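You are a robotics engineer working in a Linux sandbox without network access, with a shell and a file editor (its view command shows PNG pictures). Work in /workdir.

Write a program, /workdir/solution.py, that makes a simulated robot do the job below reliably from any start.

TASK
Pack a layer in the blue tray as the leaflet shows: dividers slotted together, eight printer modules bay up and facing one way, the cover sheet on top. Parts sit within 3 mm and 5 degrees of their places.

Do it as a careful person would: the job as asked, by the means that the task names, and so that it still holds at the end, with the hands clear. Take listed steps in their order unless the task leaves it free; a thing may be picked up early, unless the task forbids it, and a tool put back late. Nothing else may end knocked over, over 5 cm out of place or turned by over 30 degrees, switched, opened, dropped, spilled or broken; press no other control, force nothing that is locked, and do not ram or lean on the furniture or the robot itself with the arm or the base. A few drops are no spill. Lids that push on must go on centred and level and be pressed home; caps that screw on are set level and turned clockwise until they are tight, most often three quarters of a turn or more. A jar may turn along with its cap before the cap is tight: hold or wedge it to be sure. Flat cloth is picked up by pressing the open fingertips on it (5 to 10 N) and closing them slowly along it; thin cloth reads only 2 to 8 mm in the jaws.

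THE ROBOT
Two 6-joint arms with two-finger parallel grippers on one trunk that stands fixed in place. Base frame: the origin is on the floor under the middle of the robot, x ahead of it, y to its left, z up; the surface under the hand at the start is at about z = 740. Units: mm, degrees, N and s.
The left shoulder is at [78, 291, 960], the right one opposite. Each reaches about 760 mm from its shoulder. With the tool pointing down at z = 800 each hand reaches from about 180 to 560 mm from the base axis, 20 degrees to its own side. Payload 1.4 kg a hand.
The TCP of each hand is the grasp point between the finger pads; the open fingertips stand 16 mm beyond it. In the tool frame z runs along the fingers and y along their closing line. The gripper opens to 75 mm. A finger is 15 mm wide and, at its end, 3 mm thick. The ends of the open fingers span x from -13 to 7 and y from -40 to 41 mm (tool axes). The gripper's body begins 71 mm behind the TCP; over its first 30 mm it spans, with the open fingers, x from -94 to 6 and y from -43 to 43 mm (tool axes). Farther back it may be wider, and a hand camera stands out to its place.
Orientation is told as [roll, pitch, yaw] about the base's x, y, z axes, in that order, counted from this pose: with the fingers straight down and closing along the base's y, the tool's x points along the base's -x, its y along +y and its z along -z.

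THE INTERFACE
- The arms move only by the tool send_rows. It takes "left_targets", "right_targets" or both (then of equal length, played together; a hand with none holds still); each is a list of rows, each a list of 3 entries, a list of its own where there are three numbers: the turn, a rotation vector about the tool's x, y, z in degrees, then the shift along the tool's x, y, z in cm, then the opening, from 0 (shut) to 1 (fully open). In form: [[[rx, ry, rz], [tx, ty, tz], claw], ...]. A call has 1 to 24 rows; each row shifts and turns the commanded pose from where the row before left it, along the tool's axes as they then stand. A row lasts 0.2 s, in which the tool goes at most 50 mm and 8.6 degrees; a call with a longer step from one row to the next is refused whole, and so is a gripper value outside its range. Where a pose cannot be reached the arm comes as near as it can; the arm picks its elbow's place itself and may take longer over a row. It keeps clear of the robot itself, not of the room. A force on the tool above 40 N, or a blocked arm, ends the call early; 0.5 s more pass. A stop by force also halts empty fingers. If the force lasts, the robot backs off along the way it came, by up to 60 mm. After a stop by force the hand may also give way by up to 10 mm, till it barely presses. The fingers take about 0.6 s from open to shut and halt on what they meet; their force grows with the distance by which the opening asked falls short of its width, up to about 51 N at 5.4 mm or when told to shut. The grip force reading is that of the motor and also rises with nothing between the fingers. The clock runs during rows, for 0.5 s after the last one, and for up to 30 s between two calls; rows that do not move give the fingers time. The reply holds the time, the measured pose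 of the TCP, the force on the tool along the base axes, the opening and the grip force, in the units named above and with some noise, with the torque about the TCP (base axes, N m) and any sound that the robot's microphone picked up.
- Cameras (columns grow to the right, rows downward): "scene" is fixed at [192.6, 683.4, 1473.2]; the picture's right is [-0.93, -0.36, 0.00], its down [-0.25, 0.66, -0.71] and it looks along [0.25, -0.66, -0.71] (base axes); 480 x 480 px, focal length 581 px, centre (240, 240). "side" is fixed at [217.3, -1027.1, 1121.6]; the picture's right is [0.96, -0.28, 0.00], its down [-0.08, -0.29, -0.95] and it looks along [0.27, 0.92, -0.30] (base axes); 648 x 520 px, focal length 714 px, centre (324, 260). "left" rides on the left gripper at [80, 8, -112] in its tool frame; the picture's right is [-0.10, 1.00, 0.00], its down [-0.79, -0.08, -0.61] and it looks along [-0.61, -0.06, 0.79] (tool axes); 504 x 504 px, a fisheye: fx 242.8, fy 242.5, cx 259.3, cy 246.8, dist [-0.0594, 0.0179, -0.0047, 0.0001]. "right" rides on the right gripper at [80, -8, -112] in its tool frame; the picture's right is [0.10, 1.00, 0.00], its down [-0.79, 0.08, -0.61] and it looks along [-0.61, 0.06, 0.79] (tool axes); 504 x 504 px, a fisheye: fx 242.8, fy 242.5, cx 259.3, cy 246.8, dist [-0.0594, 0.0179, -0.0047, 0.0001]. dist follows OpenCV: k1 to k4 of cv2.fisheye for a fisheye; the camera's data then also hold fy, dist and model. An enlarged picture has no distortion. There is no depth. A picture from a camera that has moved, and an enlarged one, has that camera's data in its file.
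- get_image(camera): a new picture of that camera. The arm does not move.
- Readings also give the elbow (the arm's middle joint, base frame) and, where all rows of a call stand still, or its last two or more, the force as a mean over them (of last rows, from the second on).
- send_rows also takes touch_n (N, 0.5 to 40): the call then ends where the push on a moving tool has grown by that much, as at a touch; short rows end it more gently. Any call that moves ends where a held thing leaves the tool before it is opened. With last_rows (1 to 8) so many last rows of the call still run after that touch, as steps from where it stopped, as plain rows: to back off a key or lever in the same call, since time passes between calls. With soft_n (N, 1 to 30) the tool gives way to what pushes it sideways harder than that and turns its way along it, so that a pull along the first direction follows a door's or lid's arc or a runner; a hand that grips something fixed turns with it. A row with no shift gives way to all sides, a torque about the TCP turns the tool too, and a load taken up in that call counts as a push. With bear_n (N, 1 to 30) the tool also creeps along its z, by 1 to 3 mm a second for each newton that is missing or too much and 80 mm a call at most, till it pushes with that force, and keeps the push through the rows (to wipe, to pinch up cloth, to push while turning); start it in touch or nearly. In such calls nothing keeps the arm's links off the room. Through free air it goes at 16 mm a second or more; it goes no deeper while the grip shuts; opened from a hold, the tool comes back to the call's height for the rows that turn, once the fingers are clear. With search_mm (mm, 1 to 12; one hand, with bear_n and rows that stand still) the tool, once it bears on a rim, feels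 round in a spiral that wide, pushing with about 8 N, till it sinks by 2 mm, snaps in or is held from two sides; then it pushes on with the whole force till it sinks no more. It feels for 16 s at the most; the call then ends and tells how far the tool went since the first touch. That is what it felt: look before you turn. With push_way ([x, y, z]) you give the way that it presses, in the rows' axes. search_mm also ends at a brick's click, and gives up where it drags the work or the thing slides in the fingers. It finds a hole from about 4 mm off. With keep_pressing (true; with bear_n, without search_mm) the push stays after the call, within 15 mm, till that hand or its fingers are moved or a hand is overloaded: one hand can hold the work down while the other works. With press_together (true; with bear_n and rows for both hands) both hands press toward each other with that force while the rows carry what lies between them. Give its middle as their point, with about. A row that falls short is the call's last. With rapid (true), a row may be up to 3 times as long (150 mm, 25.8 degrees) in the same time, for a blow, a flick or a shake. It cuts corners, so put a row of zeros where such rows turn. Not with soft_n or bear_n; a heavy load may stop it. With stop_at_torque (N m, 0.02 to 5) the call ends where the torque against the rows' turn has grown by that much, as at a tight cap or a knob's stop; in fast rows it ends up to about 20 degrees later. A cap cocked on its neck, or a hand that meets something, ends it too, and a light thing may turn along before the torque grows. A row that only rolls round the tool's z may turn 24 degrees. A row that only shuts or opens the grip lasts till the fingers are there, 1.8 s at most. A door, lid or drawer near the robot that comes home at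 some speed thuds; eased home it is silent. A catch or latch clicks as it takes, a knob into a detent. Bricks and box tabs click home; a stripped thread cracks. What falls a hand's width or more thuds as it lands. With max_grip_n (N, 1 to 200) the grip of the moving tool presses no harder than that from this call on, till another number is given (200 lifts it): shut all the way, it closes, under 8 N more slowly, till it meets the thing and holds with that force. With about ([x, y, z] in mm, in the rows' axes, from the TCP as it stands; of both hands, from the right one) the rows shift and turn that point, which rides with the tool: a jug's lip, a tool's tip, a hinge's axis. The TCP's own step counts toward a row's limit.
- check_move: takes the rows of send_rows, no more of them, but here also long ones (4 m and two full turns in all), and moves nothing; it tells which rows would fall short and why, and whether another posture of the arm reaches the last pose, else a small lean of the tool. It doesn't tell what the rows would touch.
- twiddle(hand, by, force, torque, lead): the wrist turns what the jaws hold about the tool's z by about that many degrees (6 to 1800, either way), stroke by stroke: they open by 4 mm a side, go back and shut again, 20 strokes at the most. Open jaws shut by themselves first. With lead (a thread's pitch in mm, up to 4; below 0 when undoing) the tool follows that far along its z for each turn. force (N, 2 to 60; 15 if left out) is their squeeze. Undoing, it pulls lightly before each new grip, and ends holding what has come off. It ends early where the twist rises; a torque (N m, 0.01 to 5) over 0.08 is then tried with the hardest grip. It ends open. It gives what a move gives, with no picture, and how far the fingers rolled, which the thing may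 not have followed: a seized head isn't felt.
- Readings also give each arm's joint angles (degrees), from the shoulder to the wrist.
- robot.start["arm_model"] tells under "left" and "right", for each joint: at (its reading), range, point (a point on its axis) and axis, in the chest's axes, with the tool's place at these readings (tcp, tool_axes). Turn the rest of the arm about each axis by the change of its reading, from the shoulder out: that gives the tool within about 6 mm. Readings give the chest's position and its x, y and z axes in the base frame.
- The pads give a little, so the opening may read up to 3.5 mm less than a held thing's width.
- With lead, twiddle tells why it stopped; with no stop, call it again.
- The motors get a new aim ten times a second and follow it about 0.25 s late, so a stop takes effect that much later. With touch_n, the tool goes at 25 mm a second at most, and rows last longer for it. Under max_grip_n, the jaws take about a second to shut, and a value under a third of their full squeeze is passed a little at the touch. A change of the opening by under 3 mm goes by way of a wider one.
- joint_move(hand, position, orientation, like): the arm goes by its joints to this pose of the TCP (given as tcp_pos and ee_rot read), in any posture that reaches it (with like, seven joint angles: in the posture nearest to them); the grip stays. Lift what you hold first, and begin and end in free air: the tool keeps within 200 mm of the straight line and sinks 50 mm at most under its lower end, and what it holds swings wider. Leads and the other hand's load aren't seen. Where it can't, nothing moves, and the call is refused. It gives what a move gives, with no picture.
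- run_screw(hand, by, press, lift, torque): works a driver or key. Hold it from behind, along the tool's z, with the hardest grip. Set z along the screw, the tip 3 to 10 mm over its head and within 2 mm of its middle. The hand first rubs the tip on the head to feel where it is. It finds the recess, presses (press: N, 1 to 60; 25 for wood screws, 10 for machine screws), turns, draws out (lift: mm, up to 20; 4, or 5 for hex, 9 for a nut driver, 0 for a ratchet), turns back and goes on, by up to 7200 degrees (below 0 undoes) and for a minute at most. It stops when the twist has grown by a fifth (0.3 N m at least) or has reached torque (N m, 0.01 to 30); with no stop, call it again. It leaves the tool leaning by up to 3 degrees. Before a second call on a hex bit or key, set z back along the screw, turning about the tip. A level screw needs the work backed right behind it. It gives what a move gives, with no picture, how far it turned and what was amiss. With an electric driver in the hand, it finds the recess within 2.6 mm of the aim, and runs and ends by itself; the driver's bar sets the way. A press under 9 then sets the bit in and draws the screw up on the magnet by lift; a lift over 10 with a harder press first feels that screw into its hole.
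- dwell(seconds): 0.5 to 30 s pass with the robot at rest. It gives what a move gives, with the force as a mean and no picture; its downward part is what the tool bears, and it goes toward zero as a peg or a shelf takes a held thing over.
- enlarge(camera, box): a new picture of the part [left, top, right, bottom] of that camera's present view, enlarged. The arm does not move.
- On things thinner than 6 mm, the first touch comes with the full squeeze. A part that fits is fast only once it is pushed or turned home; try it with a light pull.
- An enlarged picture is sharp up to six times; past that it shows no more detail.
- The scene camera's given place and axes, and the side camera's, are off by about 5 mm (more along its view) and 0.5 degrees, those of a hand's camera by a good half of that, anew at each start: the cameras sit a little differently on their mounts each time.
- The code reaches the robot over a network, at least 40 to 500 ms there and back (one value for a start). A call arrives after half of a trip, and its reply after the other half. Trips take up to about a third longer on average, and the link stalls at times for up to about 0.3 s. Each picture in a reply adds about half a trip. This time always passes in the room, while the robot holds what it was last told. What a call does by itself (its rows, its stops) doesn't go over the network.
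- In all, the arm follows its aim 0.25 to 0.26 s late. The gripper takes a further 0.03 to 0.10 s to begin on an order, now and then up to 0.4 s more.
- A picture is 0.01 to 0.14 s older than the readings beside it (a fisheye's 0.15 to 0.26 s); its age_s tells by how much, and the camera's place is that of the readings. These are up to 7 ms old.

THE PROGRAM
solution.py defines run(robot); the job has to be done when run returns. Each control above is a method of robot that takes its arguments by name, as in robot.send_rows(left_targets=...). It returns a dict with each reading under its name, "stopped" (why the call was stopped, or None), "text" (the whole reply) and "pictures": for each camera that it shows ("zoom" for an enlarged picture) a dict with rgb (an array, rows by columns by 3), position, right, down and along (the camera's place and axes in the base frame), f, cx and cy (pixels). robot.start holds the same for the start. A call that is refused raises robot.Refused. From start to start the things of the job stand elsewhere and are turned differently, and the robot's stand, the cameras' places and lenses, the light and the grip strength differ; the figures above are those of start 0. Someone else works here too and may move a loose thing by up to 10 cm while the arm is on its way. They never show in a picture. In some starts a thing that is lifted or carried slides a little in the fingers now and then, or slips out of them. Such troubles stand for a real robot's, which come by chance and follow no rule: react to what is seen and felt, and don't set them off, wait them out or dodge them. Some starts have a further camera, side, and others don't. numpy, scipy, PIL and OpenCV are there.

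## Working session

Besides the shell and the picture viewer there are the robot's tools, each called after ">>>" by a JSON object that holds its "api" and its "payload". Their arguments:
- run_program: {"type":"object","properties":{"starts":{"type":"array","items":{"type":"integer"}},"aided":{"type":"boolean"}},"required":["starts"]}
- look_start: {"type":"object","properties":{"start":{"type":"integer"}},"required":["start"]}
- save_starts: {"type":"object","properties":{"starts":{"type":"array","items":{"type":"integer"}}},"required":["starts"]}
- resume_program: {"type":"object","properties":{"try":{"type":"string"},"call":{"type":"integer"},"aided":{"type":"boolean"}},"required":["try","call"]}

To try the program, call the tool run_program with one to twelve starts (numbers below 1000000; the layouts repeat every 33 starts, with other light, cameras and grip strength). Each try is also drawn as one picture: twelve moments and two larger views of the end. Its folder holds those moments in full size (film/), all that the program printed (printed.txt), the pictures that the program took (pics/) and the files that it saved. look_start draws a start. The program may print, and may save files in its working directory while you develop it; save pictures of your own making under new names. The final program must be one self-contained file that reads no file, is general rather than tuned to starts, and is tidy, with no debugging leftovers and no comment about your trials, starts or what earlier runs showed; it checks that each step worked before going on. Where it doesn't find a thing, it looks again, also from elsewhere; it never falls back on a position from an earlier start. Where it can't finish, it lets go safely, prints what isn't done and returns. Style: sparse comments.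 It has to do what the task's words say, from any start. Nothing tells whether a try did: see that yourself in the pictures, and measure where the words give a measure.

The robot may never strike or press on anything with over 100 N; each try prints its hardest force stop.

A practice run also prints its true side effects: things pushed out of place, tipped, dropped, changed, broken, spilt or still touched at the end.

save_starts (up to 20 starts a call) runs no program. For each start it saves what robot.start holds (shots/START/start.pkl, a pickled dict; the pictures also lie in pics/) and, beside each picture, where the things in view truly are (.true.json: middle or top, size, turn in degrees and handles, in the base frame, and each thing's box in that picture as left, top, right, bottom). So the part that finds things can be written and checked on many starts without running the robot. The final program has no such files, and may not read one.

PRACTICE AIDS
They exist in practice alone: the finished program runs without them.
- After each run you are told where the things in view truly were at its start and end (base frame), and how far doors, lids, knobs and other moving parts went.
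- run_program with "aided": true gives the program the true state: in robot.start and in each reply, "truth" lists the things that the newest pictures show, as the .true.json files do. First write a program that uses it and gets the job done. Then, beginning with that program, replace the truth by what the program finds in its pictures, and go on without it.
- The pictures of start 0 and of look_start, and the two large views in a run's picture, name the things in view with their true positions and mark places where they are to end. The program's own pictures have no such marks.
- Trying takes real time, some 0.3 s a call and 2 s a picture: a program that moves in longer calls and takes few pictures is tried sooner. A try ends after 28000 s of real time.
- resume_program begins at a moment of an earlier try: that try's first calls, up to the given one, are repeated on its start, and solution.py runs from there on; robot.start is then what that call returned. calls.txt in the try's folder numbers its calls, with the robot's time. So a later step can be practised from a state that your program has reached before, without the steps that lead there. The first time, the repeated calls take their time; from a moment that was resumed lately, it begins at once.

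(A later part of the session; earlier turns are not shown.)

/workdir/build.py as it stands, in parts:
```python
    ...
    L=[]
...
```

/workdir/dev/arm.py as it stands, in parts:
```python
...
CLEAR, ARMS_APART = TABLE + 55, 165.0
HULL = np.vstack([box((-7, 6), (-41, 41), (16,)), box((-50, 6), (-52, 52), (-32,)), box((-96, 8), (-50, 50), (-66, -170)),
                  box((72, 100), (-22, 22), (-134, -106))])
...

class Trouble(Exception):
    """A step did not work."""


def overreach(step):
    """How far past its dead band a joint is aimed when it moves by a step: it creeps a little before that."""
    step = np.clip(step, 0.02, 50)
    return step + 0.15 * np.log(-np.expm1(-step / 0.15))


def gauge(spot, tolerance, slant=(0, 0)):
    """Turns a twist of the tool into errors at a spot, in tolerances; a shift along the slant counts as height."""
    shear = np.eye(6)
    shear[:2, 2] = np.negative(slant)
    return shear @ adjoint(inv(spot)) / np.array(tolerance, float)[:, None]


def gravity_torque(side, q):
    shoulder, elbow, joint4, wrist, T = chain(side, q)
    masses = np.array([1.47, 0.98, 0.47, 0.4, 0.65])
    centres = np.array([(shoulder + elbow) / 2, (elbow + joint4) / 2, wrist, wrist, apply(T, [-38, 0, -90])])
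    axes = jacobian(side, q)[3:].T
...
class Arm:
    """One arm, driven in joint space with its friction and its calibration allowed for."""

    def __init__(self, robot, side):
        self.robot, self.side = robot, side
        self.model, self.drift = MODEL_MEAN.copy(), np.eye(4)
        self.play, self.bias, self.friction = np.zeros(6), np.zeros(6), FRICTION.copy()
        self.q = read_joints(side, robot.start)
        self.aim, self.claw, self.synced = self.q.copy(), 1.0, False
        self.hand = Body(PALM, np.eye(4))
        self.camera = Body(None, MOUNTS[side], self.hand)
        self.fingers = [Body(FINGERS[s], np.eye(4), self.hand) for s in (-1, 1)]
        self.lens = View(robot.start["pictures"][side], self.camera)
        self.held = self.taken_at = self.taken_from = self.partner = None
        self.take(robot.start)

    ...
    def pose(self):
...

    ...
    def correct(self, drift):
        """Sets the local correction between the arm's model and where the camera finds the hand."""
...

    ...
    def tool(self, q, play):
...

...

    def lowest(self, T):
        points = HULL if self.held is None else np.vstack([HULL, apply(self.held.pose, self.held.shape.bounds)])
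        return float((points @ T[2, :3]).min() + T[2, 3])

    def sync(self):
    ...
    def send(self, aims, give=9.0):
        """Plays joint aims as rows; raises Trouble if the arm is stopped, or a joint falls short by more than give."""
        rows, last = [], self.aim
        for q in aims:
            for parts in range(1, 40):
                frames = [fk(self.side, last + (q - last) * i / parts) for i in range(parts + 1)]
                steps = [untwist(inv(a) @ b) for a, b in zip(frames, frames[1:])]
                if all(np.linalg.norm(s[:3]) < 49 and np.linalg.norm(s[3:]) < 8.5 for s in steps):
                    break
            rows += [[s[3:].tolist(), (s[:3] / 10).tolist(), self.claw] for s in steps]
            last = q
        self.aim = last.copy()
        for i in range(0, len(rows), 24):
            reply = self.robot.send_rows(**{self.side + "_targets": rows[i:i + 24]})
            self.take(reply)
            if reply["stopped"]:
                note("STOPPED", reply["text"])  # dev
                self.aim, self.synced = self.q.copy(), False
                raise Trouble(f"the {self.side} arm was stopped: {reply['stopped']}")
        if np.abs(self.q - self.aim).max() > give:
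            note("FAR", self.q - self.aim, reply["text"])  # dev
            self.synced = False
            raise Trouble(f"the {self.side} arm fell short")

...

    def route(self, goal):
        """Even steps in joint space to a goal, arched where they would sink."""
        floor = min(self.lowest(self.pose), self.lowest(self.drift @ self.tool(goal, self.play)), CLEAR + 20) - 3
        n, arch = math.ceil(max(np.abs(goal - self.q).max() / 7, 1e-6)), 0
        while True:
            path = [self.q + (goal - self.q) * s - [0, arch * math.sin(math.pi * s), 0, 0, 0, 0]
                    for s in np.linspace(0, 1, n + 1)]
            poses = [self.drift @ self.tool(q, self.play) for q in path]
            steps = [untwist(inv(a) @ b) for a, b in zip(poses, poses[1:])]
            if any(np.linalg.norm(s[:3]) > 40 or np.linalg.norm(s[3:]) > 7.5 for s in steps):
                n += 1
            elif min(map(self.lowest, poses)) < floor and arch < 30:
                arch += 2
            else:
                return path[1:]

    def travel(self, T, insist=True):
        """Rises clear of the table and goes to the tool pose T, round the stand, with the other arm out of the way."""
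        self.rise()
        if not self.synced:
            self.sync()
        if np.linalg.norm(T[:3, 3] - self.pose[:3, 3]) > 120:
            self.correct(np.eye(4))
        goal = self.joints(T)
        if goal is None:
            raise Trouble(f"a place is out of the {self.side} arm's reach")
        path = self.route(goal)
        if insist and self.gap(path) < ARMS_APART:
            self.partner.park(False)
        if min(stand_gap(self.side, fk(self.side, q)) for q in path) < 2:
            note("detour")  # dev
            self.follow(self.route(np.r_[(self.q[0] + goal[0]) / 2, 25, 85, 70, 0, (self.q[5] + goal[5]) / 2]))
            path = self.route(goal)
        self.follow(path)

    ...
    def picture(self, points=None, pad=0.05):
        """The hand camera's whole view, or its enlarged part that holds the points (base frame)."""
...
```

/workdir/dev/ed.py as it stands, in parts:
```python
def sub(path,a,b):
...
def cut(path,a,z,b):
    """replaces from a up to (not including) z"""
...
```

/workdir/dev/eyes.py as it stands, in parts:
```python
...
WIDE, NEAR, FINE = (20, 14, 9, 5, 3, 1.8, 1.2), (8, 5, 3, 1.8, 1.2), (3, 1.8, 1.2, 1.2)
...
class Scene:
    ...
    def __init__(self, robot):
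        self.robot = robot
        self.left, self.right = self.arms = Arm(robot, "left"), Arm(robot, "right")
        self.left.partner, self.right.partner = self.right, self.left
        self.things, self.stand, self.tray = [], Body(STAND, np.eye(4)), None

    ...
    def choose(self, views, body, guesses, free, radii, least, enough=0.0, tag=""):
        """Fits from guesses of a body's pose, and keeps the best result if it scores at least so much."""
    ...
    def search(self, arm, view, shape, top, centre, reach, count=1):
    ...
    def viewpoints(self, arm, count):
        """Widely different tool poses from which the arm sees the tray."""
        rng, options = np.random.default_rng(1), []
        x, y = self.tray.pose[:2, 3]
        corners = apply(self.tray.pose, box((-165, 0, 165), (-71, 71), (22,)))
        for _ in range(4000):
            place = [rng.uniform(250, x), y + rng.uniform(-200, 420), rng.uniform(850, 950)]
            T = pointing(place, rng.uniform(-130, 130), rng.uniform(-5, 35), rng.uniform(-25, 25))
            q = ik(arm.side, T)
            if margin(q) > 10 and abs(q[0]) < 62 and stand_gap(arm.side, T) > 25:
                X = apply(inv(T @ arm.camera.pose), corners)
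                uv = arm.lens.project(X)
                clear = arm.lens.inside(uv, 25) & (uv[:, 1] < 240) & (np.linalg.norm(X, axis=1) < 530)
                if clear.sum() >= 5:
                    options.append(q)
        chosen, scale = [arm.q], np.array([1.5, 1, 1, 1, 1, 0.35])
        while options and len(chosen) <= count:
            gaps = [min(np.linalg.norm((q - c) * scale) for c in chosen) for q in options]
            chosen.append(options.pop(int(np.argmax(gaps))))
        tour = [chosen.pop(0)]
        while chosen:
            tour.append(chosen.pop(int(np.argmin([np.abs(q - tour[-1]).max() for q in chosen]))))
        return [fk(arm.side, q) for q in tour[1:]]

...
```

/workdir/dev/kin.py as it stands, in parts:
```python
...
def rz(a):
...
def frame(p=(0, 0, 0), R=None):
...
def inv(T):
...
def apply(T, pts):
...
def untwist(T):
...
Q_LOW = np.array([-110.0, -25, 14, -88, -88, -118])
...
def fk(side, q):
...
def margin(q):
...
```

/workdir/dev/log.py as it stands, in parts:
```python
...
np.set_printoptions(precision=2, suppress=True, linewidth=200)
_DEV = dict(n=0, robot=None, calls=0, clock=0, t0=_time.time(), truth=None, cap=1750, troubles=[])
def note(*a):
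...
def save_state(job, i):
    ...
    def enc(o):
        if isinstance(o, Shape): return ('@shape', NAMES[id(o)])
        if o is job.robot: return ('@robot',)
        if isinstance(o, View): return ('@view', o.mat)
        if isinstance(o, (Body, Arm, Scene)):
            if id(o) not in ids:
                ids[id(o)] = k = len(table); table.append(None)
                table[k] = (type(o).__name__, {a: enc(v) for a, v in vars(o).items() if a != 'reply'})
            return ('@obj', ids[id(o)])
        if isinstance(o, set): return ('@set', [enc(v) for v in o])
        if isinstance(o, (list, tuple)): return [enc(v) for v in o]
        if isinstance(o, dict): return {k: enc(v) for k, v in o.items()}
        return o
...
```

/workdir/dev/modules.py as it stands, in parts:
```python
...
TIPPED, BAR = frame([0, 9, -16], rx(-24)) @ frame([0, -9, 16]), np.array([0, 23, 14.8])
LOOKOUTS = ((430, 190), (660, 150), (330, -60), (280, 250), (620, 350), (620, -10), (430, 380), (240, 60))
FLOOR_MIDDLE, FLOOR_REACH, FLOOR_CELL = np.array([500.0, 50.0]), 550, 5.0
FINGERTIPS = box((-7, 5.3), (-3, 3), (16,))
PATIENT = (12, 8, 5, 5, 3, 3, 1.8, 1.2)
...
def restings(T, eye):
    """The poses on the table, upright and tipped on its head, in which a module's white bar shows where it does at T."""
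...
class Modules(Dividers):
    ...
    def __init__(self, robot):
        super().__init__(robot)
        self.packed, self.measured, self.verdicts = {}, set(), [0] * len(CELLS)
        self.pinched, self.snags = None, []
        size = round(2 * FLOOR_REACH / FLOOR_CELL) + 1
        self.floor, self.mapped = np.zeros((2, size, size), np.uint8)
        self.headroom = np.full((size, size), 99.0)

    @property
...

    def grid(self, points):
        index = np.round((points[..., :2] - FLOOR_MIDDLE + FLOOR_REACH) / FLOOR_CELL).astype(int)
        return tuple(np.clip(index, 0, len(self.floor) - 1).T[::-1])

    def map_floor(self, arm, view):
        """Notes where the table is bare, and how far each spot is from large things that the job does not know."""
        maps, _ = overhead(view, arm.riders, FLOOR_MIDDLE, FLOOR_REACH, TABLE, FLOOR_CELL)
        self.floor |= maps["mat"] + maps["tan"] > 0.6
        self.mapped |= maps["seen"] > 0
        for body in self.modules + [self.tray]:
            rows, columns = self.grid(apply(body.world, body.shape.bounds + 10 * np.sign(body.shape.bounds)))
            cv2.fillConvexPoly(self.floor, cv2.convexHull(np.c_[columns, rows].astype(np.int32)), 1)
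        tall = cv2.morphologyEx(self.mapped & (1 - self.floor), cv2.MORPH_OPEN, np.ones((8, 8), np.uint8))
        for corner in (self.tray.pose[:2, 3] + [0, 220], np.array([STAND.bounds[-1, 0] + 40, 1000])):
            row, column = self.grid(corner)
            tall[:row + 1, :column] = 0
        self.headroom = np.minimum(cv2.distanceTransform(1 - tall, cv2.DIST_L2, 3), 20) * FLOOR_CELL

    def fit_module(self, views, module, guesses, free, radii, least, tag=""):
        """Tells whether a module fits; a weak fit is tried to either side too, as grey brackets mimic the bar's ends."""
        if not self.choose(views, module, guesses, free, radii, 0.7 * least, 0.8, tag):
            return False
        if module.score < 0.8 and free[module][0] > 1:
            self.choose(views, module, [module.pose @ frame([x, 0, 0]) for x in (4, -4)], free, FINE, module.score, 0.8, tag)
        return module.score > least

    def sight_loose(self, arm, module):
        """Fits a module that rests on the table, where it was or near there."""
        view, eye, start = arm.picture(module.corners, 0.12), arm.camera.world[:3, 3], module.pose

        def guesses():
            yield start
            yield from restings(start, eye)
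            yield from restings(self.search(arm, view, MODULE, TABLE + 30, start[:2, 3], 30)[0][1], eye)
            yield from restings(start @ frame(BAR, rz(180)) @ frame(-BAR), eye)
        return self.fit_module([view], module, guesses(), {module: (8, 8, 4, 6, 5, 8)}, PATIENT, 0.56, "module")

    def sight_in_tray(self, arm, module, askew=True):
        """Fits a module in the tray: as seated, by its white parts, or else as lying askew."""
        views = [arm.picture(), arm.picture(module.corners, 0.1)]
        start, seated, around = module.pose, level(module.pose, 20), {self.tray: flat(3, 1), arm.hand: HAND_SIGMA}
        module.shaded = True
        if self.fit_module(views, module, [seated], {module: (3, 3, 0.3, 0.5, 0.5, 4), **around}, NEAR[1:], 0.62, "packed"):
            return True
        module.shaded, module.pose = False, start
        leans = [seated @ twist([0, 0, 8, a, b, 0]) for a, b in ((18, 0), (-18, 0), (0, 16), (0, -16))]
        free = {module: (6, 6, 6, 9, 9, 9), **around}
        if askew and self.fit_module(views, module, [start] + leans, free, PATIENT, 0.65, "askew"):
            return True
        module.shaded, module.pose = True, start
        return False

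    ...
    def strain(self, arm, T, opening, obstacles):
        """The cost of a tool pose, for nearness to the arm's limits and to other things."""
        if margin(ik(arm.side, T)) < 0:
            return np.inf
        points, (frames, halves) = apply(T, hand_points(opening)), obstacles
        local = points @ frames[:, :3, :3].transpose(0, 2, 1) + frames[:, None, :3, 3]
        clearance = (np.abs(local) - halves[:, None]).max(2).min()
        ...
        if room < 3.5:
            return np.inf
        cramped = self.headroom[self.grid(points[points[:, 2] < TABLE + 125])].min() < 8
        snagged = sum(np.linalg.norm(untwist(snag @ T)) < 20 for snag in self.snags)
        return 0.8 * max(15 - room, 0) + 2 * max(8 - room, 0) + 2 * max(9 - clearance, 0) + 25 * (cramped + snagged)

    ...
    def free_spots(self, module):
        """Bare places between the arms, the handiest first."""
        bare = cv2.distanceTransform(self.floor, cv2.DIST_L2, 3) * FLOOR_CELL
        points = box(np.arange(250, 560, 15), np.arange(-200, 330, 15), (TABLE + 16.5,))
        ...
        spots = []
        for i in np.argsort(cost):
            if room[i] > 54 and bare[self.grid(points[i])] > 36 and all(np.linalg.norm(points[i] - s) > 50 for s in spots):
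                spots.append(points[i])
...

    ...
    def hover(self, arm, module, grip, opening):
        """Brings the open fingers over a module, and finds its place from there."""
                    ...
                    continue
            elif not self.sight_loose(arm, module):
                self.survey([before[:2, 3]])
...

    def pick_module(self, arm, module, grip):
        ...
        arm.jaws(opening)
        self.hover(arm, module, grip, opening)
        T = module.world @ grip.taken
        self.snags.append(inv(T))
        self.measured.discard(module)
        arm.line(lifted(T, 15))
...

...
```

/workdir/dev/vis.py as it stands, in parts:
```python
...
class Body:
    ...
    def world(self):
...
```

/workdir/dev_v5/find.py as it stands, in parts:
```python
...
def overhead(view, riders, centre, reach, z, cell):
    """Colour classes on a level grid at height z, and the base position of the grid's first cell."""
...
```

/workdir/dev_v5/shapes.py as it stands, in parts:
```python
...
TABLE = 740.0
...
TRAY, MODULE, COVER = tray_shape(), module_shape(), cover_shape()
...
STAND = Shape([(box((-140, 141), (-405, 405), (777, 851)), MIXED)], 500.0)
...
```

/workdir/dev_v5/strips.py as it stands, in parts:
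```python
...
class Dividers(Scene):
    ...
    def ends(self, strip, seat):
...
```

```bash
cd /workdir && cat dev/kin.py dev/mock.py dev/ed.py dev/layouts.py && python dev/layouts.py 2>/dev/null | head -40
```

```text
import collections
import itertools
import math
import time

import numpy as np
import cv2
from scipy.spatial import ConvexHull
from scipy.spatial.transform import Rotation

DOWN = np.diag([-1.0, 1.0, -1.0])


def rx(a):
    c, s = math.cos(math.radians(a)), math.sin(math.radians(a))
    return np.array([[1, 0, 0], [0, c, -s], [0, s, c]])


def ry(a):
    c, s = math.cos(math.radians(a)), math.sin(math.radians(a))
    return np.array([[c, 0, s], [0, 1, 0], [-s, 0, c]])


def rz(a):
    c, s = math.cos(math.radians(a)), math.sin(math.radians(a))
    return np.array([[c, -s, 0], [s, c, 0], [0, 0, 1]])


def frame(p=(0, 0, 0), R=None):
    T = np.eye(4)
    T[:3, 3] = p
    if R is not None:
        T[:3, :3] = R
    return T


def inv(T):
    return frame(-T[:3, :3].T @ T[:3, 3], T[:3, :3].T)


def apply(T, pts):
    return np.asarray(pts, float) @ T[:3, :3].T + T[:3, 3]


def rotvec(R):
    axis = np.array([R[2, 1] - R[1, 2], R[0, 2] - R[2, 0], R[1, 0] - R[0, 1]]) / 2
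    sine, cosine = math.sqrt(axis @ axis), (np.trace(R) - 1) / 2
    if cosine < -0.99:
        return np.degrees(Rotation.from_matrix(R).as_rotvec())
    return axis * math.degrees(math.atan2(sine, cosine) / max(sine, 1e-12))


def turn(v):
    return cv2.Rodrigues(np.radians(np.asarray(v, float)))[0]


def twist(v):
    return frame(v[:3], turn(v[3:]))


def untwist(T):
    return np.r_[T[:3, 3], rotvec(T[:3, :3])]


def adjoint(T):
    """Turns a twist (mm, degrees) in the frame T into one in T's parent."""
    R = T[:3, :3]
    return np.block([[R, np.radians(np.cross(T[:3, 3], R.T)).T], [np.zeros((3, 3)), R]])


def between(A, B, s):
    return frame(A[:3, 3] + s * (B[:3, 3] - A[:3, 3]), A[:3, :3] @ turn(s * rotvec(A[:3, :3].T @ B[:3, :3])))


def lifted(T, dz):
    return frame([0, 0, dz]) @ T


def level(T, z):
    return frame([T[0, 3], T[1, 3], z], rz(yaw_of(T)))


def pointing(p, yaw=0.0, tilt=0.0, lean=0.0):
    """A tool frame: turned by yaw, tilted about the closing line (away from the camera), leant across it."""
    return frame(p, rz(yaw) @ ry(-tilt) @ rx(lean) @ DOWN)


def box(x, y, z):
    return np.array([(a, b, c) for a in x for b in y for c in z], float)


def ramp(x, low, high):
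    return np.clip((x - low) / (high - low), 0, 1)


def wrap(a):
    return (a + 180.0) % 360.0 - 180.0


def yaw_of(T):
    return math.degrees(math.atan2(T[1, 0], T[0, 0]))


def rpy_frame(p, rpy):
    return frame(p, rz(rpy[2]) @ ry(rpy[1]) @ rx(rpy[0]) @ DOWN)


UPPER, FORE, FORE_ANGLE, WRIST = 264.0, math.hypot(245, 60), math.degrees(math.atan2(60, 245)), 74.0
TCP_FROM_WRIST = np.array([44.0, 0.0, 166.3])
Q_LOW = np.array([-110.0, -25, 14, -88, -88, -118])
Q_HIGH = np.array([110.0, 118, 175, 88, 88, 118])


def root(side):
    return np.array([60.0, 300.0 if side == "left" else -300.0, 960.0])


def chain(side, q):
    """Shoulder, elbow, wrist joint, wrist centre and tool frame for joint angles q."""
    R1 = rz(q[0])
    shoulder = root(side) + R1 @ [20.0, 0, 0]
    elbow = shoulder + R1 @ ry(q[1]) @ [0, 0, UPPER]
    joint4 = elbow + R1 @ ry(q[1] + q[2] - 90) @ [245.0, 0, 60.0]
    R4 = R1 @ ry(q[1] + q[2] + q[3] - 180)
    wrist = joint4 + R4 @ [0, 0, -WRIST]
    R = R4 @ rx(q[4]) @ rz(q[5]) @ DOWN
    return shoulder, elbow, joint4, wrist, frame(wrist + R @ TCP_FROM_WRIST, R)


def fk(side, q):
    return chain(side, q)[4]


def ik(side, T):
    """Joint angles for a tool frame, or None beyond the arm's length; limits are not applied."""
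    w = T[:3, 3] - T[:3, :3] @ TCP_FROM_WRIST - root(side)
    q1 = math.degrees(math.atan2(w[1], w[0]))
    M = rz(-q1) @ T[:3, :3] @ DOWN
    pitch = math.atan2(M[0, 2], M[2, 2])
    q5 = -math.degrees(math.asin(max(-1.0, min(1.0, M[1, 2]))))
    q6 = math.degrees(math.atan2(M[1, 0], M[1, 1]))
    r = math.hypot(w[0], w[1]) - 20.0 + WRIST * math.sin(pitch)
    h = w[2] + WRIST * math.cos(pitch)
    c = (r * r + h * h - UPPER ** 2 - FORE ** 2) / (2 * UPPER * FORE)
    if abs(c) > 1:
        return None
    bend = math.acos(c)
    q2 = math.degrees(math.atan2(r, h) - math.atan2(FORE * math.sin(bend), UPPER + FORE * c))
    q3 = math.degrees(bend) + FORE_ANGLE
    return np.array([q1, q2, q3, wrap(math.degrees(pitch) + 180 - q2 - q3), q5, q6])


def margin(q):
    return -1.0 if q is None else float(min((q - Q_LOW).min(), (Q_HIGH - q).min()))


HAND_BALLS = np.array([(-8, 0, 21, 44), (-21, 0, -24, 71), (-28, 0, -53, 83), (-79, 0, -76, 78), (-44, 0, -170, 77),
                       (84, 0, -129, 36)], float)


def stand_gap(side, T):
    """How far a hand stays outside the zone round the robot's stand in which it would be held back."""
    x, y, z = apply(T, HAND_BALLS[:, :3]).T
    plate = np.array([x - 141, np.abs(y) - 405, z - 851, 777 - z])
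    column = np.array([np.hypot(x - root(side)[0], y - root(side)[1]) - 35, z - 980])
    mast = np.array([np.hypot(x, y) - 70])
    gaps = [np.linalg.norm(np.maximum(d, 0), axis=0) + np.minimum(d.max(0), 0) for d in (plate, column, mast)]
    return float((np.min(gaps, 0) - HAND_BALLS[:, 3]).min())


def skeleton(side, q):
    shoulder, elbow, joint4, wrist, T = chain(side, q)
    links = [np.linspace(a, b, 5)[1:] for a, b in ((shoulder, elbow), (elbow, joint4))]
    return np.vstack(links + [apply(T, HAND_BALLS[:, :3])])


def apart(a, b):
    return float(np.linalg.norm(a[:, None] - b, axis=2).min())


def jacobian(side, q):
    """Tool shift (mm) and turn (degrees), base axes, per degree of each joint."""
    shoulder, elbow, joint4, wrist, T = chain(side, q)
    R1 = rz(q[0])
    R4 = R1 @ ry(q[1] + q[2] + q[3] - 180)
    axes = np.array([[0, 0, 1.0], R1[:, 1], R1[:, 1], R1[:, 1], R4[:, 0], -T[:3, 2]])
    points = np.array([root(side), shoulder, elbow, joint4, wrist, wrist])
    return np.vstack([np.radians(np.cross(axes, T[:3, 3] - points)).T, axes.T])


def read_joints(side, reply):
    """Joint angles, refined with the finer TCP reading."""
    a = reply[side + "_joint angles"]
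    s = -1.0 if side == "left" else 1.0
    q = np.array([s * a[0], a[1], a[3], a[4], -s * (a[5] - 90), -s * a[6]])
    T = fk(side, q)
    M = rpy_frame(reply[side + "_tcp_pos"], reply[side + "_ee_rot"])
    w = np.array([0.4] * 3 + [1.0] * 3)
    A = np.vstack([jacobian(side, q) * w[:, None], np.eye(6)])
    b = np.r_[np.r_[M[:3, 3] - T[:3, 3], rotvec(M[:3, :3] @ T[:3, :3].T)] * w, np.zeros(6)]
    return q + np.linalg.lstsq(A, b, rcond=None)[0]
"""Kinematic stand-in for the robot with ray-cast pictures; catches coding errors only."""
import sys,pickle,os;sys.path.insert(0,'/workdir/dev');sys.path.insert(0,'/workdir')
import numpy as np,cv2,importlib
import solution as S
from layouts import layout
COL=np.array([[61,120,133],[110,140,200],[45,45,48],[200,165,120],[230,230,230],[70,70,70]],np.float32)
HOLLOW=S.Shape([(S.box((31*s,34.5*s),(-29,25),(-16,11)),2) for s in(-1,1)]+[(S.box((-31,31),(-29,-27.4),(-5,11)),2),(S.box((-31,31),(11,24.6),(-8,13.7)),2)],5)
class Refused(Exception):pass
class Mock:
    Refused=Refused
    def __init__(s,n):
        s.start=pickle.load(open(f'/workdir/shots/{n}/start.pkl','rb'));L=layout(n);s.B=[]
        s.q={k:S.read_joints(k,s.start) for k in('left','right')};s.w={'left':75.,'right':75.};s.t=0;s.held={}
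        s.T={k:S.fk(k,q) for k,q in s.q.items()}
        for name,sh,dz in(('layer tray',S.TRAY,-11),('long div',S.LONG,0),('short div',S.SHORT,0),('printer module',S.MODULE,0),('cover sheet',S.COVER,.5)):
            for t in L(name): s.B.append([sh,S.frame(np.add(t['centre'],[0,0,dz]),S.rz(t['yaw'])@S.rx(-t['tilt']))])
        t=L('long div')[0];s.B.append([S.RACK,S.facing(S.frame([*t['centre'][:2],740],S.rz(t['yaw'])),[1,0])@S.frame([0,-45,0])])
    def true(s,k):
        q=s.q[k];return S.fk(k,q+np.hstack([np.eye(6),np.diag(S.gravity_torque(k,q)),np.zeros((6,12))])@S.MODEL_MEAN)
    def reply(s):
        r=dict(stopped=None,text='',clock=s.t,pictures={})
        for k,q in s.q.items():
            T=S.fk(k,q);g=-1. if k=='left' else 1.
            r[k+'_tcp_pos']=T[:3,3];r[k+'_ee_rot']=S.Rotation.from_matrix(T[:3,:3]@S.DOWN).as_euler('xyz',degrees=True)
            r[k+'_joint angles']=[g*q[0],q[1],0,q[2],q[3],90-g*q[4],-g*q[5]];r[k+'_width']=s.w[k];r[k+'_force']=[0,0,0];r[k+'_grasp_force']=0
        return r
    def joint_move(s,hand,position,orientation):
        s.T[hand]=S.rpy_frame(position,orientation);return s.reply()
    def send_rows(s,**a):
        for k in('left','right'):
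            for r,t,c in a.get(k+'_targets',[]):
                s.T[k]=s.T[k]@S.frame(np.array(t)*10,S.turn(r));aim=S.ik(k,s.T[k]);s.t+=.2
                if aim is None: print('mock: aim out of reach');continue
                s.q[k]=np.clip(s.q[k],aim-S.FRICTION,aim+S.FRICTION);H=s.true(k)
                if k in s.held:
                    b,G,w=s.held[k];b[1]=H@G
                    if c*75>w: del s.held[k]
                if k not in s.held:
                    w0,s.w[k]=s.w[k],c*75
                    if c*75<w0:
                        ys=np.arange(-w0/2,w0/2,.25);P=S.apply(H,[(x,y,z) for y in ys for x in(-4,4) for z in(11,12.5)])
                        for b in s.B:
                            i=((HOLLOW if b[0] is S.MODULE else b[0]).distance(S.apply(S.inv(b[1]),P))<0).reshape(-1,4).any(1)
                            if i.any() and np.ptp(ys[i])+.25>c*75:
                                s.w[k]=np.ptp(ys[i])+.25;s.held[k]=(b,S.frame([0,-(ys[i].max()+ys[i].min())/2,0])@S.inv(H)@b[1],s.w[k]);break
        s.t+=.6;return s.reply()
    def render(s,k,pic):
        v=S.View(dict(pic,rgb=np.zeros((504,504,3))),None);g=np.stack(np.meshgrid(np.arange(504),np.arange(504)),-1).reshape(-1,2)
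        C=S.inv(s.true(k)@S.MOUNTS[k]);P=[(sh,C@T) for sh,T in s.B]+[(S.FINGERS[i],C@s.true(j)@S.frame([0,i*s.w[j]/2,0])) for i in(-1,1) for j in s.q]
        R=v.rays(g);dep,m=S.cast_all(P,R);z=S.apply(S.inv(C),R*np.minimum(dep,1e4)[:,None])[:,2];col=COL[m]*np.where((m==1)&(z<760.8),.7,1)[:,None];pic['rgb']=cv2.GaussianBlur(col.reshape(504,504,3).astype(np.float32),(0,0),.8).astype(np.uint8);return pic
    def get_image(s,camera):
        r=s.reply();r['pictures'][camera]=s.render(camera,dict(s.start['pictures'][camera]));return r
    def enlarge(s,camera,box):
        p=s.start['pictures'][camera];v=S.View(p,None);d=v.rays(np.array([[box[0],(box[1]+box[3])/2],[box[2],(box[1]+box[3])/2]]));x=d[:,:2]/d[:,2:]
        f=504/(x[1,0]-x[0,0]);r=s.reply();r['pictures']['zoom']=s.render(camera,dict(f=f,cx=-x[0,0]*f,cy=252-x[:,1].mean()*f));return r
if __name__=='__main__':
    d='/workdir/runs/mock_start'+sys.argv[1];os.system(f'rm -rf {d};mkdir -p {d}');os.chdir(d);m=Mock(int(sys.argv[1]))
    def skip(job,i):
        if 5<=i<=8:
            b=[b for b in job.things if b.on is job.rack][0];t=min((t for t in m.B if t[0] is b.shape),key=lambda t:np.linalg.norm(t[1][:3,3]-b.world[:3,3]))
            b.pose,b.on=S.SEATS[i-5],job.tray;t[1]=S.facing(m.B[0][1],[1,0])@b.pose;return True
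        if 9<=i<9+int(sys.argv[2]):
            b=job.loose[0];t=min((t for t in m.B if t[0] is b.shape),key=lambda t:np.linalg.norm(t[1][:3,3]-b.world[:3,3]))
            b.pose,b.on=S.CELLS[i-9],job.tray;t[1]=S.facing(m.B[0][1],[1,0])@b.pose;job.packed[i-9]=b;return True
    S.dev_skip=skip;S.run(m);print('time',m.t)
def sub(path,a,b):
    path='/workdir/dev/'+path;s=open(path).read();assert s.count(a)==1,(path,a,s.count(a));open(path,'w').write(s.replace(a,b))
def cut(path,a,z,b):
    """replaces from a up to (not including) z"""
    path='/workdir/dev/'+path;s=open(path).read();assert s.count(a)==1,(path,a,s.count(a));i=s.index(a);j=s.index(z,i+1) if z else len(s);open(path,'w').write(s[:i]+b+s[j:])
import json,glob
def layout(s):
    T={}
    for f in glob.glob(f'/workdir/shots/{s}/pics/*.true.json'):
        d=json.load(open(f))
        for t in (d if isinstance(d,list) else d.get('things',d)):
            T[(t['name'],tuple(t.get('centre',[0])))]=t
    return lambda n:[t for k,t in T.items() if n in k[0]]
```

```bash
cd /workdir && cp -r dev dev_v6 && python - <<'EOF'
import sys; sys.path.insert(0,'dev')
from ed import *
# floor map as its own thing, shared with the arms
sub('arm.py','''class Trouble(Exception):
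    """A step did not work."""
''','''class Trouble(Exception):
    """A step did not work."""


class Floor:
    """A map of where the table is bare, and of how far each spot is from large things that the job does not know."""
    middle, reach, cell = np.array([500.0, 50.0]), 550, 5.0

    def __init__(self):
        size = round(2 * self.reach / self.cell) + 1
        self.bare, self.seen = np.zeros((2, size, size), np.uint8)
        self.headroom = np.full((size, size), 99.0)

    def index(self, points):
        index = np.round((points[..., :2] - self.middle + self.reach) / self.cell).astype(int)
        return tuple(np.clip(index, 0, len(self.bare) - 1).T[::-1])

    def cramps(self, points, height):
        """Whether any of the points is over such a thing at less than this height."""
        return bool((self.headroom[self.index(points[points[:, 2] < TABLE + height])] < 8).any())
''')
sub('arm.py','''    def __init__(self, robot, side):
        self.robot, self.side = robot, side
''','''    def __init__(self, robot, side, floor):
        self.robot, self.side, self.floor = robot, side, floor
''')
sub('arm.py','''    def lowest(self, T):
        points = HULL if self.held is None else np.vstack([HULL, apply(self.held.pose, self.held.shape.bounds)])
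        return float((points @ T[2, :3]).min() + T[2, 3])
''','''    def hull(self, T):
        return apply(T, HULL if self.held is None else np.vstack([HULL, apply(self.held.pose, self.held.shape.bounds)]))

    def lowest(self, T):
        return float(self.hull(T)[:, 2].min())
''')
sub('arm.py','''        if np.abs(self.q - self.aim).max() > give:
''','''        astray = np.linalg.norm(untwist(inv(fk(self.side, self.aim)) @ fk(self.side, self.q)))
        if np.abs(self.q - self.aim).max() > give and astray > 3 * give:
''')
cut('arm.py','    def route(self, goal):','    def travel(self','''    def arc(self, goal, arch):
        """Even steps in joint space to a goal, with the shoulder raised on the way; the tool's poses along them."""
        for count in itertools.count(math.ceil(max(np.abs(goal - self.q).max() / 7, 1e-6))):
            path = [self.q + (goal - self.q) * s - [0, arch * math.sin(math.pi * s), 0, 0, 0, 0] for s in np.linspace(0, 1, count + 1)]
            poses = [fk(self.side, q) for q in path]
            steps = [untwist(inv(a) @ b) for a, b in zip(poses, poses[1:])]
            if all(np.linalg.norm(s[:3]) < 40 and np.linalg.norm(s[3:]) < 7.5 for s in steps):
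                return path[1:], [self.drift @ self.tool(q, self.play) for q in path[1:]]

    def route(self, goal):
        """A way to a goal, arched where it would sink or pass low over tall things."""
        level = min(self.lowest(self.pose), self.lowest(self.drift @ self.tool(goal, self.play)), CLEAR + 20) - 3
        best = np.inf, None
        for arch in range(0, 32, 2):
            path, poses = self.arc(goal, arch)
            sunk = max(level - min(map(self.lowest, poses)), 0)
            cramped = np.mean([self.floor.cramps(self.hull(T), 140) for T in poses])
            cost = 100 * sunk + 50 * cramped + 0.5 * arch + 1000 * (arch > 0 and min(q[1] for q in path) < Q_LOW[1] + 2)
            best = min(best, (cost, path), key=lambda option: option[0])
            if best[0] <= 0.5 * arch + 1:
                break
        note("      route arch", (best[0], arch, cramped)) if arch else None  # dev
        return best[1]

''')
sub('eyes.py','''        self.robot = robot
        self.left, self.right = self.arms = Arm(robot, "left"), Arm(robot, "right")
''','''        self.robot, self.floor = robot, Floor()
        self.left, self.right = self.arms = Arm(robot, "left", self.floor), Arm(robot, "right", self.floor)
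''')
sub('eyes.py','if margin(q) > 10 and abs(q[0]) < 62 and','if margin(q) > 10 and q[2] > 34 and abs(q[0]) < 62 and')
sub('modules.py','FLOOR_MIDDLE, FLOOR_REACH, FLOOR_CELL = np.array([500.0, 50.0]), 550, 5.0\n','')
sub('modules.py','''        size = round(2 * FLOOR_REACH / FLOOR_CELL) + 1
        self.floor, self.mapped = np.zeros((2, size, size), np.uint8)
        self.headroom = np.full((size, size), 99.0)
''','')
cut('modules.py','    def grid(self, points):','    def fit_module(','''    def map_floor(self, arm, view):
        floor = self.floor
        maps, _ = overhead(view, arm.riders, floor.middle, floor.reach, TABLE, floor.cell)
        floor.bare |= maps["mat"] + maps["tan"] > 0.6
        floor.seen |= maps["seen"] > 0
        for body in self.modules + [self.tray]:
            rows, columns = floor.index(apply(body.world, body.shape.bounds + 10 * np.sign(body.shape.bounds)))
            cv2.fillConvexPoly(floor.bare, cv2.convexHull(np.c_[columns, rows].astype(np.int32)), 1)
        tall = cv2.morphologyEx(floor.seen & (1 - floor.bare), cv2.MORPH_OPEN, np.ones((8, 8), np.uint8))
        for corner in (self.tray.pose[:2, 3] + [0, 220], np.array([STAND.bounds[-1, 0] + 40, 1000])):
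            row, column = floor.index(corner)
            tall[:row + 1, :column] = 0
        floor.headroom = np.minimum(cv2.distanceTransform(1 - tall, cv2.DIST_L2, 3), 20) * floor.cell

''')
sub('modules.py','''        cramped = self.headroom[self.grid(points[points[:, 2] < TABLE + 125])].min() < 8
''','''        cramped = self.floor.cramps(points, 125)
''')
sub('modules.py','cv2.distanceTransform(self.floor, cv2.DIST_L2, 3) * FLOOR_CELL','cv2.distanceTransform(self.floor.bare, cv2.DIST_L2, 3) * self.floor.cell')
sub('modules.py','bare[self.grid(points[i])]','bare[self.floor.index(points[i])]')
sub('log.py','isinstance(o, (Body, Arm, Scene))','isinstance(o, (Body, Arm, Scene, Floor))')
sub('log.py','cap=1750','cap=2300')
# loose modules: known pose first, rest on the table
cut('modules.py','    def sight_loose(self, arm, module):','    def sight_in_tray(','''    def sight_loose(self, arm, module, known=False):
        """Fits a module that rests on the table; a known one needs less proof where it was, and more elsewhere."""
        view, eye, start = arm.picture(module.corners, 0.12), arm.camera.world[:3, 3], module.pose

        def guesses():
            yield start
            yield from restings(start, eye)
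            yield from restings(self.search(arm, view, MODULE, TABLE + 30, start[:2, 3], 30)[0][1], eye)
            if not known:
                yield from restings(start @ frame(BAR, rz(180)) @ frame(-BAR), eye)
        self.fit_module([view], module, guesses(), {module: (8, 8, 4, 6, 5, 8)}, PATIENT, 0.56, "module")
        shift = untwist(inv(start) @ module.pose)
        stayed = np.linalg.norm(shift[:3]) < 22 and np.linalg.norm(shift[3:]) < 12
        if module.pose is start or module.score < (0.56 if not known else 0.45 if stayed else 0.72):
            module.pose = start
            return False
        lift = frame([0, 0, TABLE + 1 - apply(module.pose, np.vstack(MODULE.parts))[:, 2].min()])
        note("   lift", lift[2, 3])  # dev
        module.pose = lift @ module.pose
        if known:
            arm.correct(lift @ arm.drift)
        return True

''')
sub('modules.py','elif not self.sight_loose(arm, module):','elif not self.sight_loose(arm, module, known=True):')
sub('modules.py','''        self.hover(arm, module, grip, opening)
        T = module.world @ grip.taken
        self.snags.append(inv(T))
''','''        self.snags.append(inv(module.world @ grip.taken))
        self.hover(arm, module, grip, opening)
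        T = module.world @ grip.taken
        self.snags[-1] = inv(T)
''')
EOF
grep -n "floor\b\|FLOOR" dev/plan0.py dev/x12.py dev/dbg.py | head; cat dev/plan0.py
```

```text
dev/plan0.py:16:    S.floor[:,int((S.rack.pose[0,3]-65+50)/5):]=1
"""Runs the planners on the true layouts, without a robot."""
import sys,time,pickle;sys.path.insert(0,'/workdir/dev')
from layouts import layout
from modules import *
import log,os
os.chdir('/tmp')
class R: pass
def scene(s,cls=Modules):
    r=R();r.start=pickle.load(open(f'/workdir/shots/{s}/start.pkl','rb'));S=cls(r);L=layout(s)
    t=L('layer tray')[0];S.tray=Body(TRAY,facing(frame([*t['centre'][:2],TABLE],rz(t['yaw'])),[1,0]))
    t=L('long div')[0];T=facing(frame([*t['centre'][:2],TABLE],rz(t['yaw'])),[1,0])
    S.rack=Body(RACK,T@frame([0,-45,0]));S.rack_home=S.rack.pose[:3,3]
    t=L('cover sheet')[0];S.cover=Body(COVER,frame(t['centre'],rz(t['yaw'])))
    S.things=[S.tray,S.rack,S.cover]+[Body(SHORT if i else LONG, frame([0, 45 - 30 * i, 16]), S.rack) for i in range(4)]
    S.things+=[Body(MODULE,frame(t['centre'],rz(t['yaw'])@rx(-t['tilt']*(t['tilt']>15)))) for t in L('printer module') if t['centre'][1]>-300]
    S.floor[:,int((S.rack.pose[0,3]-65+50)/5):]=1
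    return S
if __name__=='__main__':
  for s in map(int,sys.argv[1:]):
    t0=time.time();S=scene(s);strips=S.things[3:7]
    way=(root('right')-S.tray.pose[:3,3])*[1,1,0];way/=np.linalg.norm(way)
    pull=next((d for d in range(0,36,5) if S.plan_divider(strips[0],SEATS[0],pull=d*way)[0]>20),36)
    S.tray.pose=frame(pull*way)@S.tray.pose
    out=['pull %d'%pull]
    for i,b in enumerate(strips):
        m,g,lean=S.plan_divider(b,SEATS[i]);out.append('%.0f/%d'%(m,lean));b.pose,b.on=SEATS[i],S.tray
        if i in(1,2):
            sh=S.needed_shove();S.rack.pose=frame([sh,0,0])@S.rack.pose
            if sh:out.append('shove %d'%sh)
    for i in range(8):
        for k in range(4):
            try: m,p=S.plan_move(i)
            except Trouble as e: out.append('FAIL %s %s'%(e,[b.world[:2,3].round() for b in S.loose]));break
            lean=np.linalg.norm(rotvec((inv(m.grip.held)@m.grip.taken)[:3,:3]))
            out.append('%s%s%s%.0f%s'%(m.arm.side[0],'C' if p.on else 'r',{3.5:'p',15:'h',1.6:'l'}[m.grip.thickness],m.cost,'^%d'%round(lean) if lean>1 else ''))
            m.module.pose,m.module.on=p.pose,p.on
            if p.on: S.packed[i]=m.module;break
        else: out.append('LOOP')
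        if i not in S.packed: break
    print(s,*out,'%.0fs'%(time.time()-t0),flush=True)
```

```bash
cd /workdir && python - <<'EOF'
import sys; sys.path.insert(0,'dev')
from ed import *
cut('modules.py','    def fit_module(','    def sight_loose(','''    def fit_module(self, views, module, guesses, free, radii, tag=""):
        """The score of a module's best fit; a weak one is tried to either side too, as grey brackets mimic the bar's ends."""
        if not self.choose(views, module, guesses, free, radii, 0.4, 0.8, tag):
            return 0.0
        if module.score < 0.8:
            self.choose(views, module, [module.pose @ frame([x, 0, 0]) for x in (4, -4)], free, FINE, module.score, 0.8, tag)
        return module.score

''')
sub('modules.py','''        self.fit_module([view], module, guesses(), {module: (8, 8, 4, 6, 5, 8)}, PATIENT, 0.56, "module")
''','''        score = self.fit_module([view], module, guesses(), {module: (8, 8, 4, 6, 5, 8)}, PATIENT, "module")
''')
sub('modules.py','if module.pose is start or module.score < (0.56','if score < (0.56')
sub('modules.py','NEAR[1:], 0.62, "packed"):','NEAR[1:], "packed") > 0.62:')
sub('modules.py','PATIENT, 0.65, "askew"):','PATIENT, "askew") > 0.65:')
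sub('plan0.py','S.floor[:,','S.floor.bare[:,')
EOF
python build.py && (timeout 560 python -u dev/mock.py 15 0 2>&1 | tail -20)
```

```text
(no output)
```

```bash
cd /workdir && grep -n "STEP\|TROUBLE\|route arch\|MOVE\|lift\|Traceback" runs/mock_start15/log.txt | cut -c1-150 | tail -70
```

```text
115:[54 51]    lift -0.87
129:[55 51]    lift -1.48
144:[58 54]    lift -1.44
158:[59 54]    lift -0.9
180:[64 60]    lift 0.15
194:[65 60]    lift -1.95
199:[68 63]    lift 1.78
213:[69 63]    lift 1.63
227:[70 63]    lift -1.43
241:[71 63]    lift -1.04
243:[71 63] STEP finding the cover
252:[73 67] STEP finding the dividers
261:[75 70] STEP reaching the tray
263:[75 70] STEP module 1
264:[75 70] MOVE 0 right cell 2.0 [ 358.1  -101.04  757.07] 32.09 grip 3.5 2.0 [ 612.25 -390.53  760.  ]
267:[78 75]    lift 0.56
273:[84 83]       route arch (np.float64(1.0), 2, np.float64(0.0))
298:[101 103] STEP module 2
299:[101 103] MOVE 1 right cell 2.0 [462.55  33.55 757.09] -87.89 grip 3.5 2.0 [ 614.65 -308.03  760.  ]
302:[104 108]    lift -1.76
333:[123 129] MOVE 1 right cell 2.0 [ 617.62 -303.91  760.14] -91.12 grip 3.5 2.0 [ 614.99 -307.85  760.  ]
374:[148 152] MOVE 1 right cell 2.0 [ 621.09 -309.23  760.16] -91.05 grip 3.5 2.0 [ 614.96 -307.84  760.  ]
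408:[174 175] MOVE 1 right cell 2.0 [ 621.01 -309.59  760.12] -90.89 grip 3.5 2.0 [ 614.34 -307.95  760.  ]
446:[200 199] MOVE 1 right cell 2.0 [ 613.93 -308.85  768.85] -91.09 grip 3.5 2.0 [ 614.23 -307.82  760.  ]
480:[222 222] MOVE 1 right cell 2.0 [ 618.38 -304.5   760.09] -90.75 grip 3.5 2.0 [ 614.78 -306.99  760.  ]
522:[248 246] STEP module 3
523:[248 246] MOVE 2 right cell 2.8 [562.34   5.55 757.88] -53.98 grip 3.5 2.8 [ 616.21 -225.72  760.  ]
526:[251 249]    lift -0.76
553:[272 272] MOVE 2 right cell 2.0 [ 618.27 -225.93  760.07] -90.86 grip 3.5 2.0 [ 615.88 -225.91  760.  ]
596:[299 297] MOVE 2 right cell 2.0 [ 620.64 -225.81  760.1 ] -90.81 grip 3.5 2.0 [ 615.73 -225.75  760.  ]
630:[325 321] MOVE 2 right cell 2.0 [ 622.78 -225.91  760.13] -91.0 grip 3.5 2.0 [ 615.64 -225.77  760.  ]
669:[352 346] MOVE 2 right cell 2.0 [ 615.36 -226.73  769.59] -91.08 grip 3.5 2.0 [ 615.56 -225.94  760.  ]
703:[374 368] MOVE 2 right cell 2.0 [ 619.55 -223.38  760.06] -91.02 grip 3.5 2.0 [ 616.25 -226.94  760.  ]
746:[401 393] STEP module 4
747:[401 393] MOVE 3 right cell 4.89 [367.72  70.05 757.05] -115.91 grip 3.5 2.8 [ 616.84 -143.77  760.  ]
750:[404 397]    lift -2.04
756:[410 406]       route arch (np.float64(1.0), 2, np.float64(0.0))
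778:[425 421] STEP module 5
779:[425 421] MOVE 4 right cell 2.8 [460.56 136.28 757.04] -85.88 grip 3.5 2.8 [ 542.87 -389.01  760.  ]
782:[428 424]    lift -1.42
788:[434 433]       route arch (np.float64(1.0), 2, np.float64(0.0))
818:[449 449] MOVE 4 right cell 0.0 [ 545.6  -388.9   760.05] -90.82 grip 3.5 0.0 [ 542.91 -388.94  760.  ]
844:[471 471] MOVE 4 right cell 0.0 [ 547.76 -391.37  760.1 ] -91.26 grip 3.5 0.0 [ 543.06 -389.82  760.  ]
870:[493 493] MOVE 4 right cell 0.0 [ 550.07 -391.96  760.13] -91.07 grip 3.5 0.0 [ 543.15 -389.12  760.  ]
912:[519 515] MOVE 4 right cell 0.0 [ 550.42 -390.7   760.1 ] -91.22 grip 3.5 0.0 [ 542.84 -388.07  760.  ]
950:[545 538] MOVE 4 right cell 0.0 [ 542.38 -387.99  772.5 ] -90.9 grip 3.5 0.0 [ 542.75 -388.37  760.  ]
978:[569 562] STEP module 6
979:[569 562] MOVE 5 left relay 2.0 [587.76 145.49 757.04] 76.09 grip 3.5 2.0 [355.  -20.  756.5]
982:[572 567]    lift -1.48
991:[586 587] MOVE 5 right cell 0.0 [355.02 -20.12 755.82] -0.01 grip 3.5 0.0 [ 544.3  -306.51  760.  ]
994:[590 596]    lift 0.76
997:[593 600] TROUBLE fill_cell (5,) a module was missed
998:[595 603] MOVE 5 right cell 2.0 [355.46 -19.35 757.1 ] -0.26 grip 3.5 2.0 [ 544.3  -306.51  760.  ]
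1001:[598 605]    lift 0.14
1004:[601 610] TROUBLE fill_cell (5,) a module was missed
1005:[603 612] MOVE 5 right cell 6.28 [354.78 -18.35 757.06] -0.13 grip 15 3.0 [ 544.3  -306.51  760.  ]
1006:[604 613]       route arch (np.float64(1.0), 2, np.float64(0.0))
1009:[606 617]    lift -0.22
1040:[625 638] STEP module 7
1041:[625 638] MOVE 6 left relay 16.42 [745.25 206.68 757.04] 96.27 grip 3.5 9.4 [355.  -20.  756.5]
1044:[628 643]    lift 2.0
1053:[642 664] MOVE 6 right cell 0.07 [355.81 -20.57 756.99] 20.0 grip 3.5 0.0 [ 545.64 -224.94  760.  ]
1056:[647 676]    lift -0.47
1059:[650 680] TROUBLE fill_cell (6,) a module was missed
1060:[652 683] MOVE 6 right cell 2.0 [355.65 -19.62 757.17] 19.8 grip 3.5 2.0 [ 545.64 -224.94  760.  ]
1063:[655 685]    lift 0.03
1066:[658 690] TROUBLE fill_cell (6,) a module was missed
1067:[660 692] MOVE 6 right cell 7.48 [354.86 -18.72 757.13] 19.96 grip 15 4.0 [ 545.64 -224.94  760.  ]
1068:[661 693]       route arch (np.float64(1.0), 2, np.float64(0.0))
1071:[663 697]    lift -0.24
```

```bash
cd /workdir && sed -n '985,1004p' runs/mock_start15/log.txt | cut -c1-220; sed -n '299,345p' runs/mock_start15/log.txt | grep -v "^      [A-Z]" | cut -c1-220
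```

```text
[577 573] look 264 held 
      MODULE [0.98 0.96 0.99]/143 moved [ 0.45 -0.05 -0.11 -0.01  0.09 -0.01] sd [0.11 0.24 0.13 0.14 0.16 0.17]
[577 573]    held [32.84 -9.99  4.14] [ 0.45 -0.05 -0.11 -0.01  0.09 -0.01] [0.98 0.96 0.99]
[580 578] look 265 held 
      MODULE [0.98 0.96 0.98]/132 moved [ 0.04  0.04  0.02 -0.01 -0.05  0.04] sd [0.14 0.28 0.16 0.15 0.18 0.2 ]
[580 578]    held [ 32.8  -10.05   4.08] [ 0.04  0.04  0.02 -0.01 -0.05  0.04] [0.98 0.96 0.98]
[586 587] MOVE 5 right cell 0.0 [355.02 -20.12 755.82] -0.01 grip 3.5 0.0 [ 544.3  -306.51  760.  ]
[590 596] look 266 module 
      MODULE [0.98 0.98 0.98]/168 moved [ 0.45  0.77  0.52 -0.31 -0.08 -0.25] sd [0.07 0.17 0.22 0.38 0.27 0.16]
[590 596]    lift 0.76
[590 596]    at module [ 0.45  0.77  1.28 -0.31 -0.08 -0.25] [0.98 0.98 0.98] 
[593 600]    gripped 0.0 [-0.42 -0.01 -0.55 -0.   -0.13  0.03]
[593 600] TROUBLE fill_cell (5,) a module was missed
[595 603] MOVE 5 right cell 2.0 [355.46 -19.35 757.1 ] -0.26 grip 3.5 2.0 [ 544.3  -306.51  760.  ]
[598 605] look 267 module 
      MODULE [0.99 0.98 0.99]/184 moved [-0.69  0.99 -0.18  0.11  0.05  0.13] sd [0.07 0.2  0.16 0.24 0.18 0.17]
[598 605]    lift 0.14
[598 605]    at module [-0.69  0.99 -0.04  0.11  0.05  0.13] [0.99 0.98 0.99] 
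[601 610]    gripped 0.0 [-0.66 -0.04 -0.43  0.04 -0.08 -0.04]
[601 610] TROUBLE fill_cell (5,) a module was missed
[101 103] MOVE 1 right cell 2.0 [462.55  33.55 757.09] -87.89 grip 3.5 2.0 [ 614.65 -308.03  760.  ]
[104 108] look 107 module 
[104 108]    lift -1.76
[104 108]    at module [-1.02 -0.41  0.05 -0.27 -0.01 -0.07] [0.99 0.98 0.99] 
[107 112]    gripped 3.5 [ 0.08 -0.18  0.16  0.06 -0.01  0.02]
[109 114] look 108 held 
[109 114]    held [-32.78  -6.21   9.63] [-0.53 -0.54 -0.07  0.04  0.04  0.06] [0.98 0.96 0.99]
[112 119] look 109 find 
[113 119] look 110 held 
[113 119]    held [-32.78  -6.23   9.61] [-0.    0.03  0.01 -0.    0.01  0.02] [0.98 0.95 0.99]
[117 123] look 111 watch 
[117 123]    watch [-0.54 -0.64  2.14  0.47  0.13  0.23] in hand [ 0.03 -0.14 -0.1   0.46  0.05  0.16] [0.93 0.95 0.99] [1. 1. 1.]
[117 123]    tips 3.25 1.5
[123 129] look 112 packed 
[123 129] look 113 packed 
[123 129] look 114 packed 
[123 129]    packed 1 [-3.98  2.56  0.14  0.37 -0.01 -0.12] moved [-3.42  3.2 ] [0.75 0.91 0.91] 
[123 129] MOVE 1 right cell 2.0 [ 617.62 -303.91  760.14] -91.12 grip 3.5 2.0 [ 614.99 -307.85  760.  ]
[126 131] look 115 find 
[126 131]    at module [ 0.75  0.08 -0.    0.    0.    0.02] [0.75 0.91 0.91] 
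[129 135]    gripped 3.5 [ 0.24  0.6   0.09 -0.01  0.03  0.02]
[131 138] look 116 held 
[131 138]    held [-32.78  -4.1    7.41] [-0.53 -2.81  2.15 -0.4  -0.07  0.2 ] [0.97 0.95 0.99]
[134 140] look 117 find 
[135 140] look 118 held 
```

```bash
cd /workdir && python build.py && python -c "import solution" && grep -c . solution.py && grep -n "^def run" solution.py
```

```text
1859
2124:def run(robot):
```

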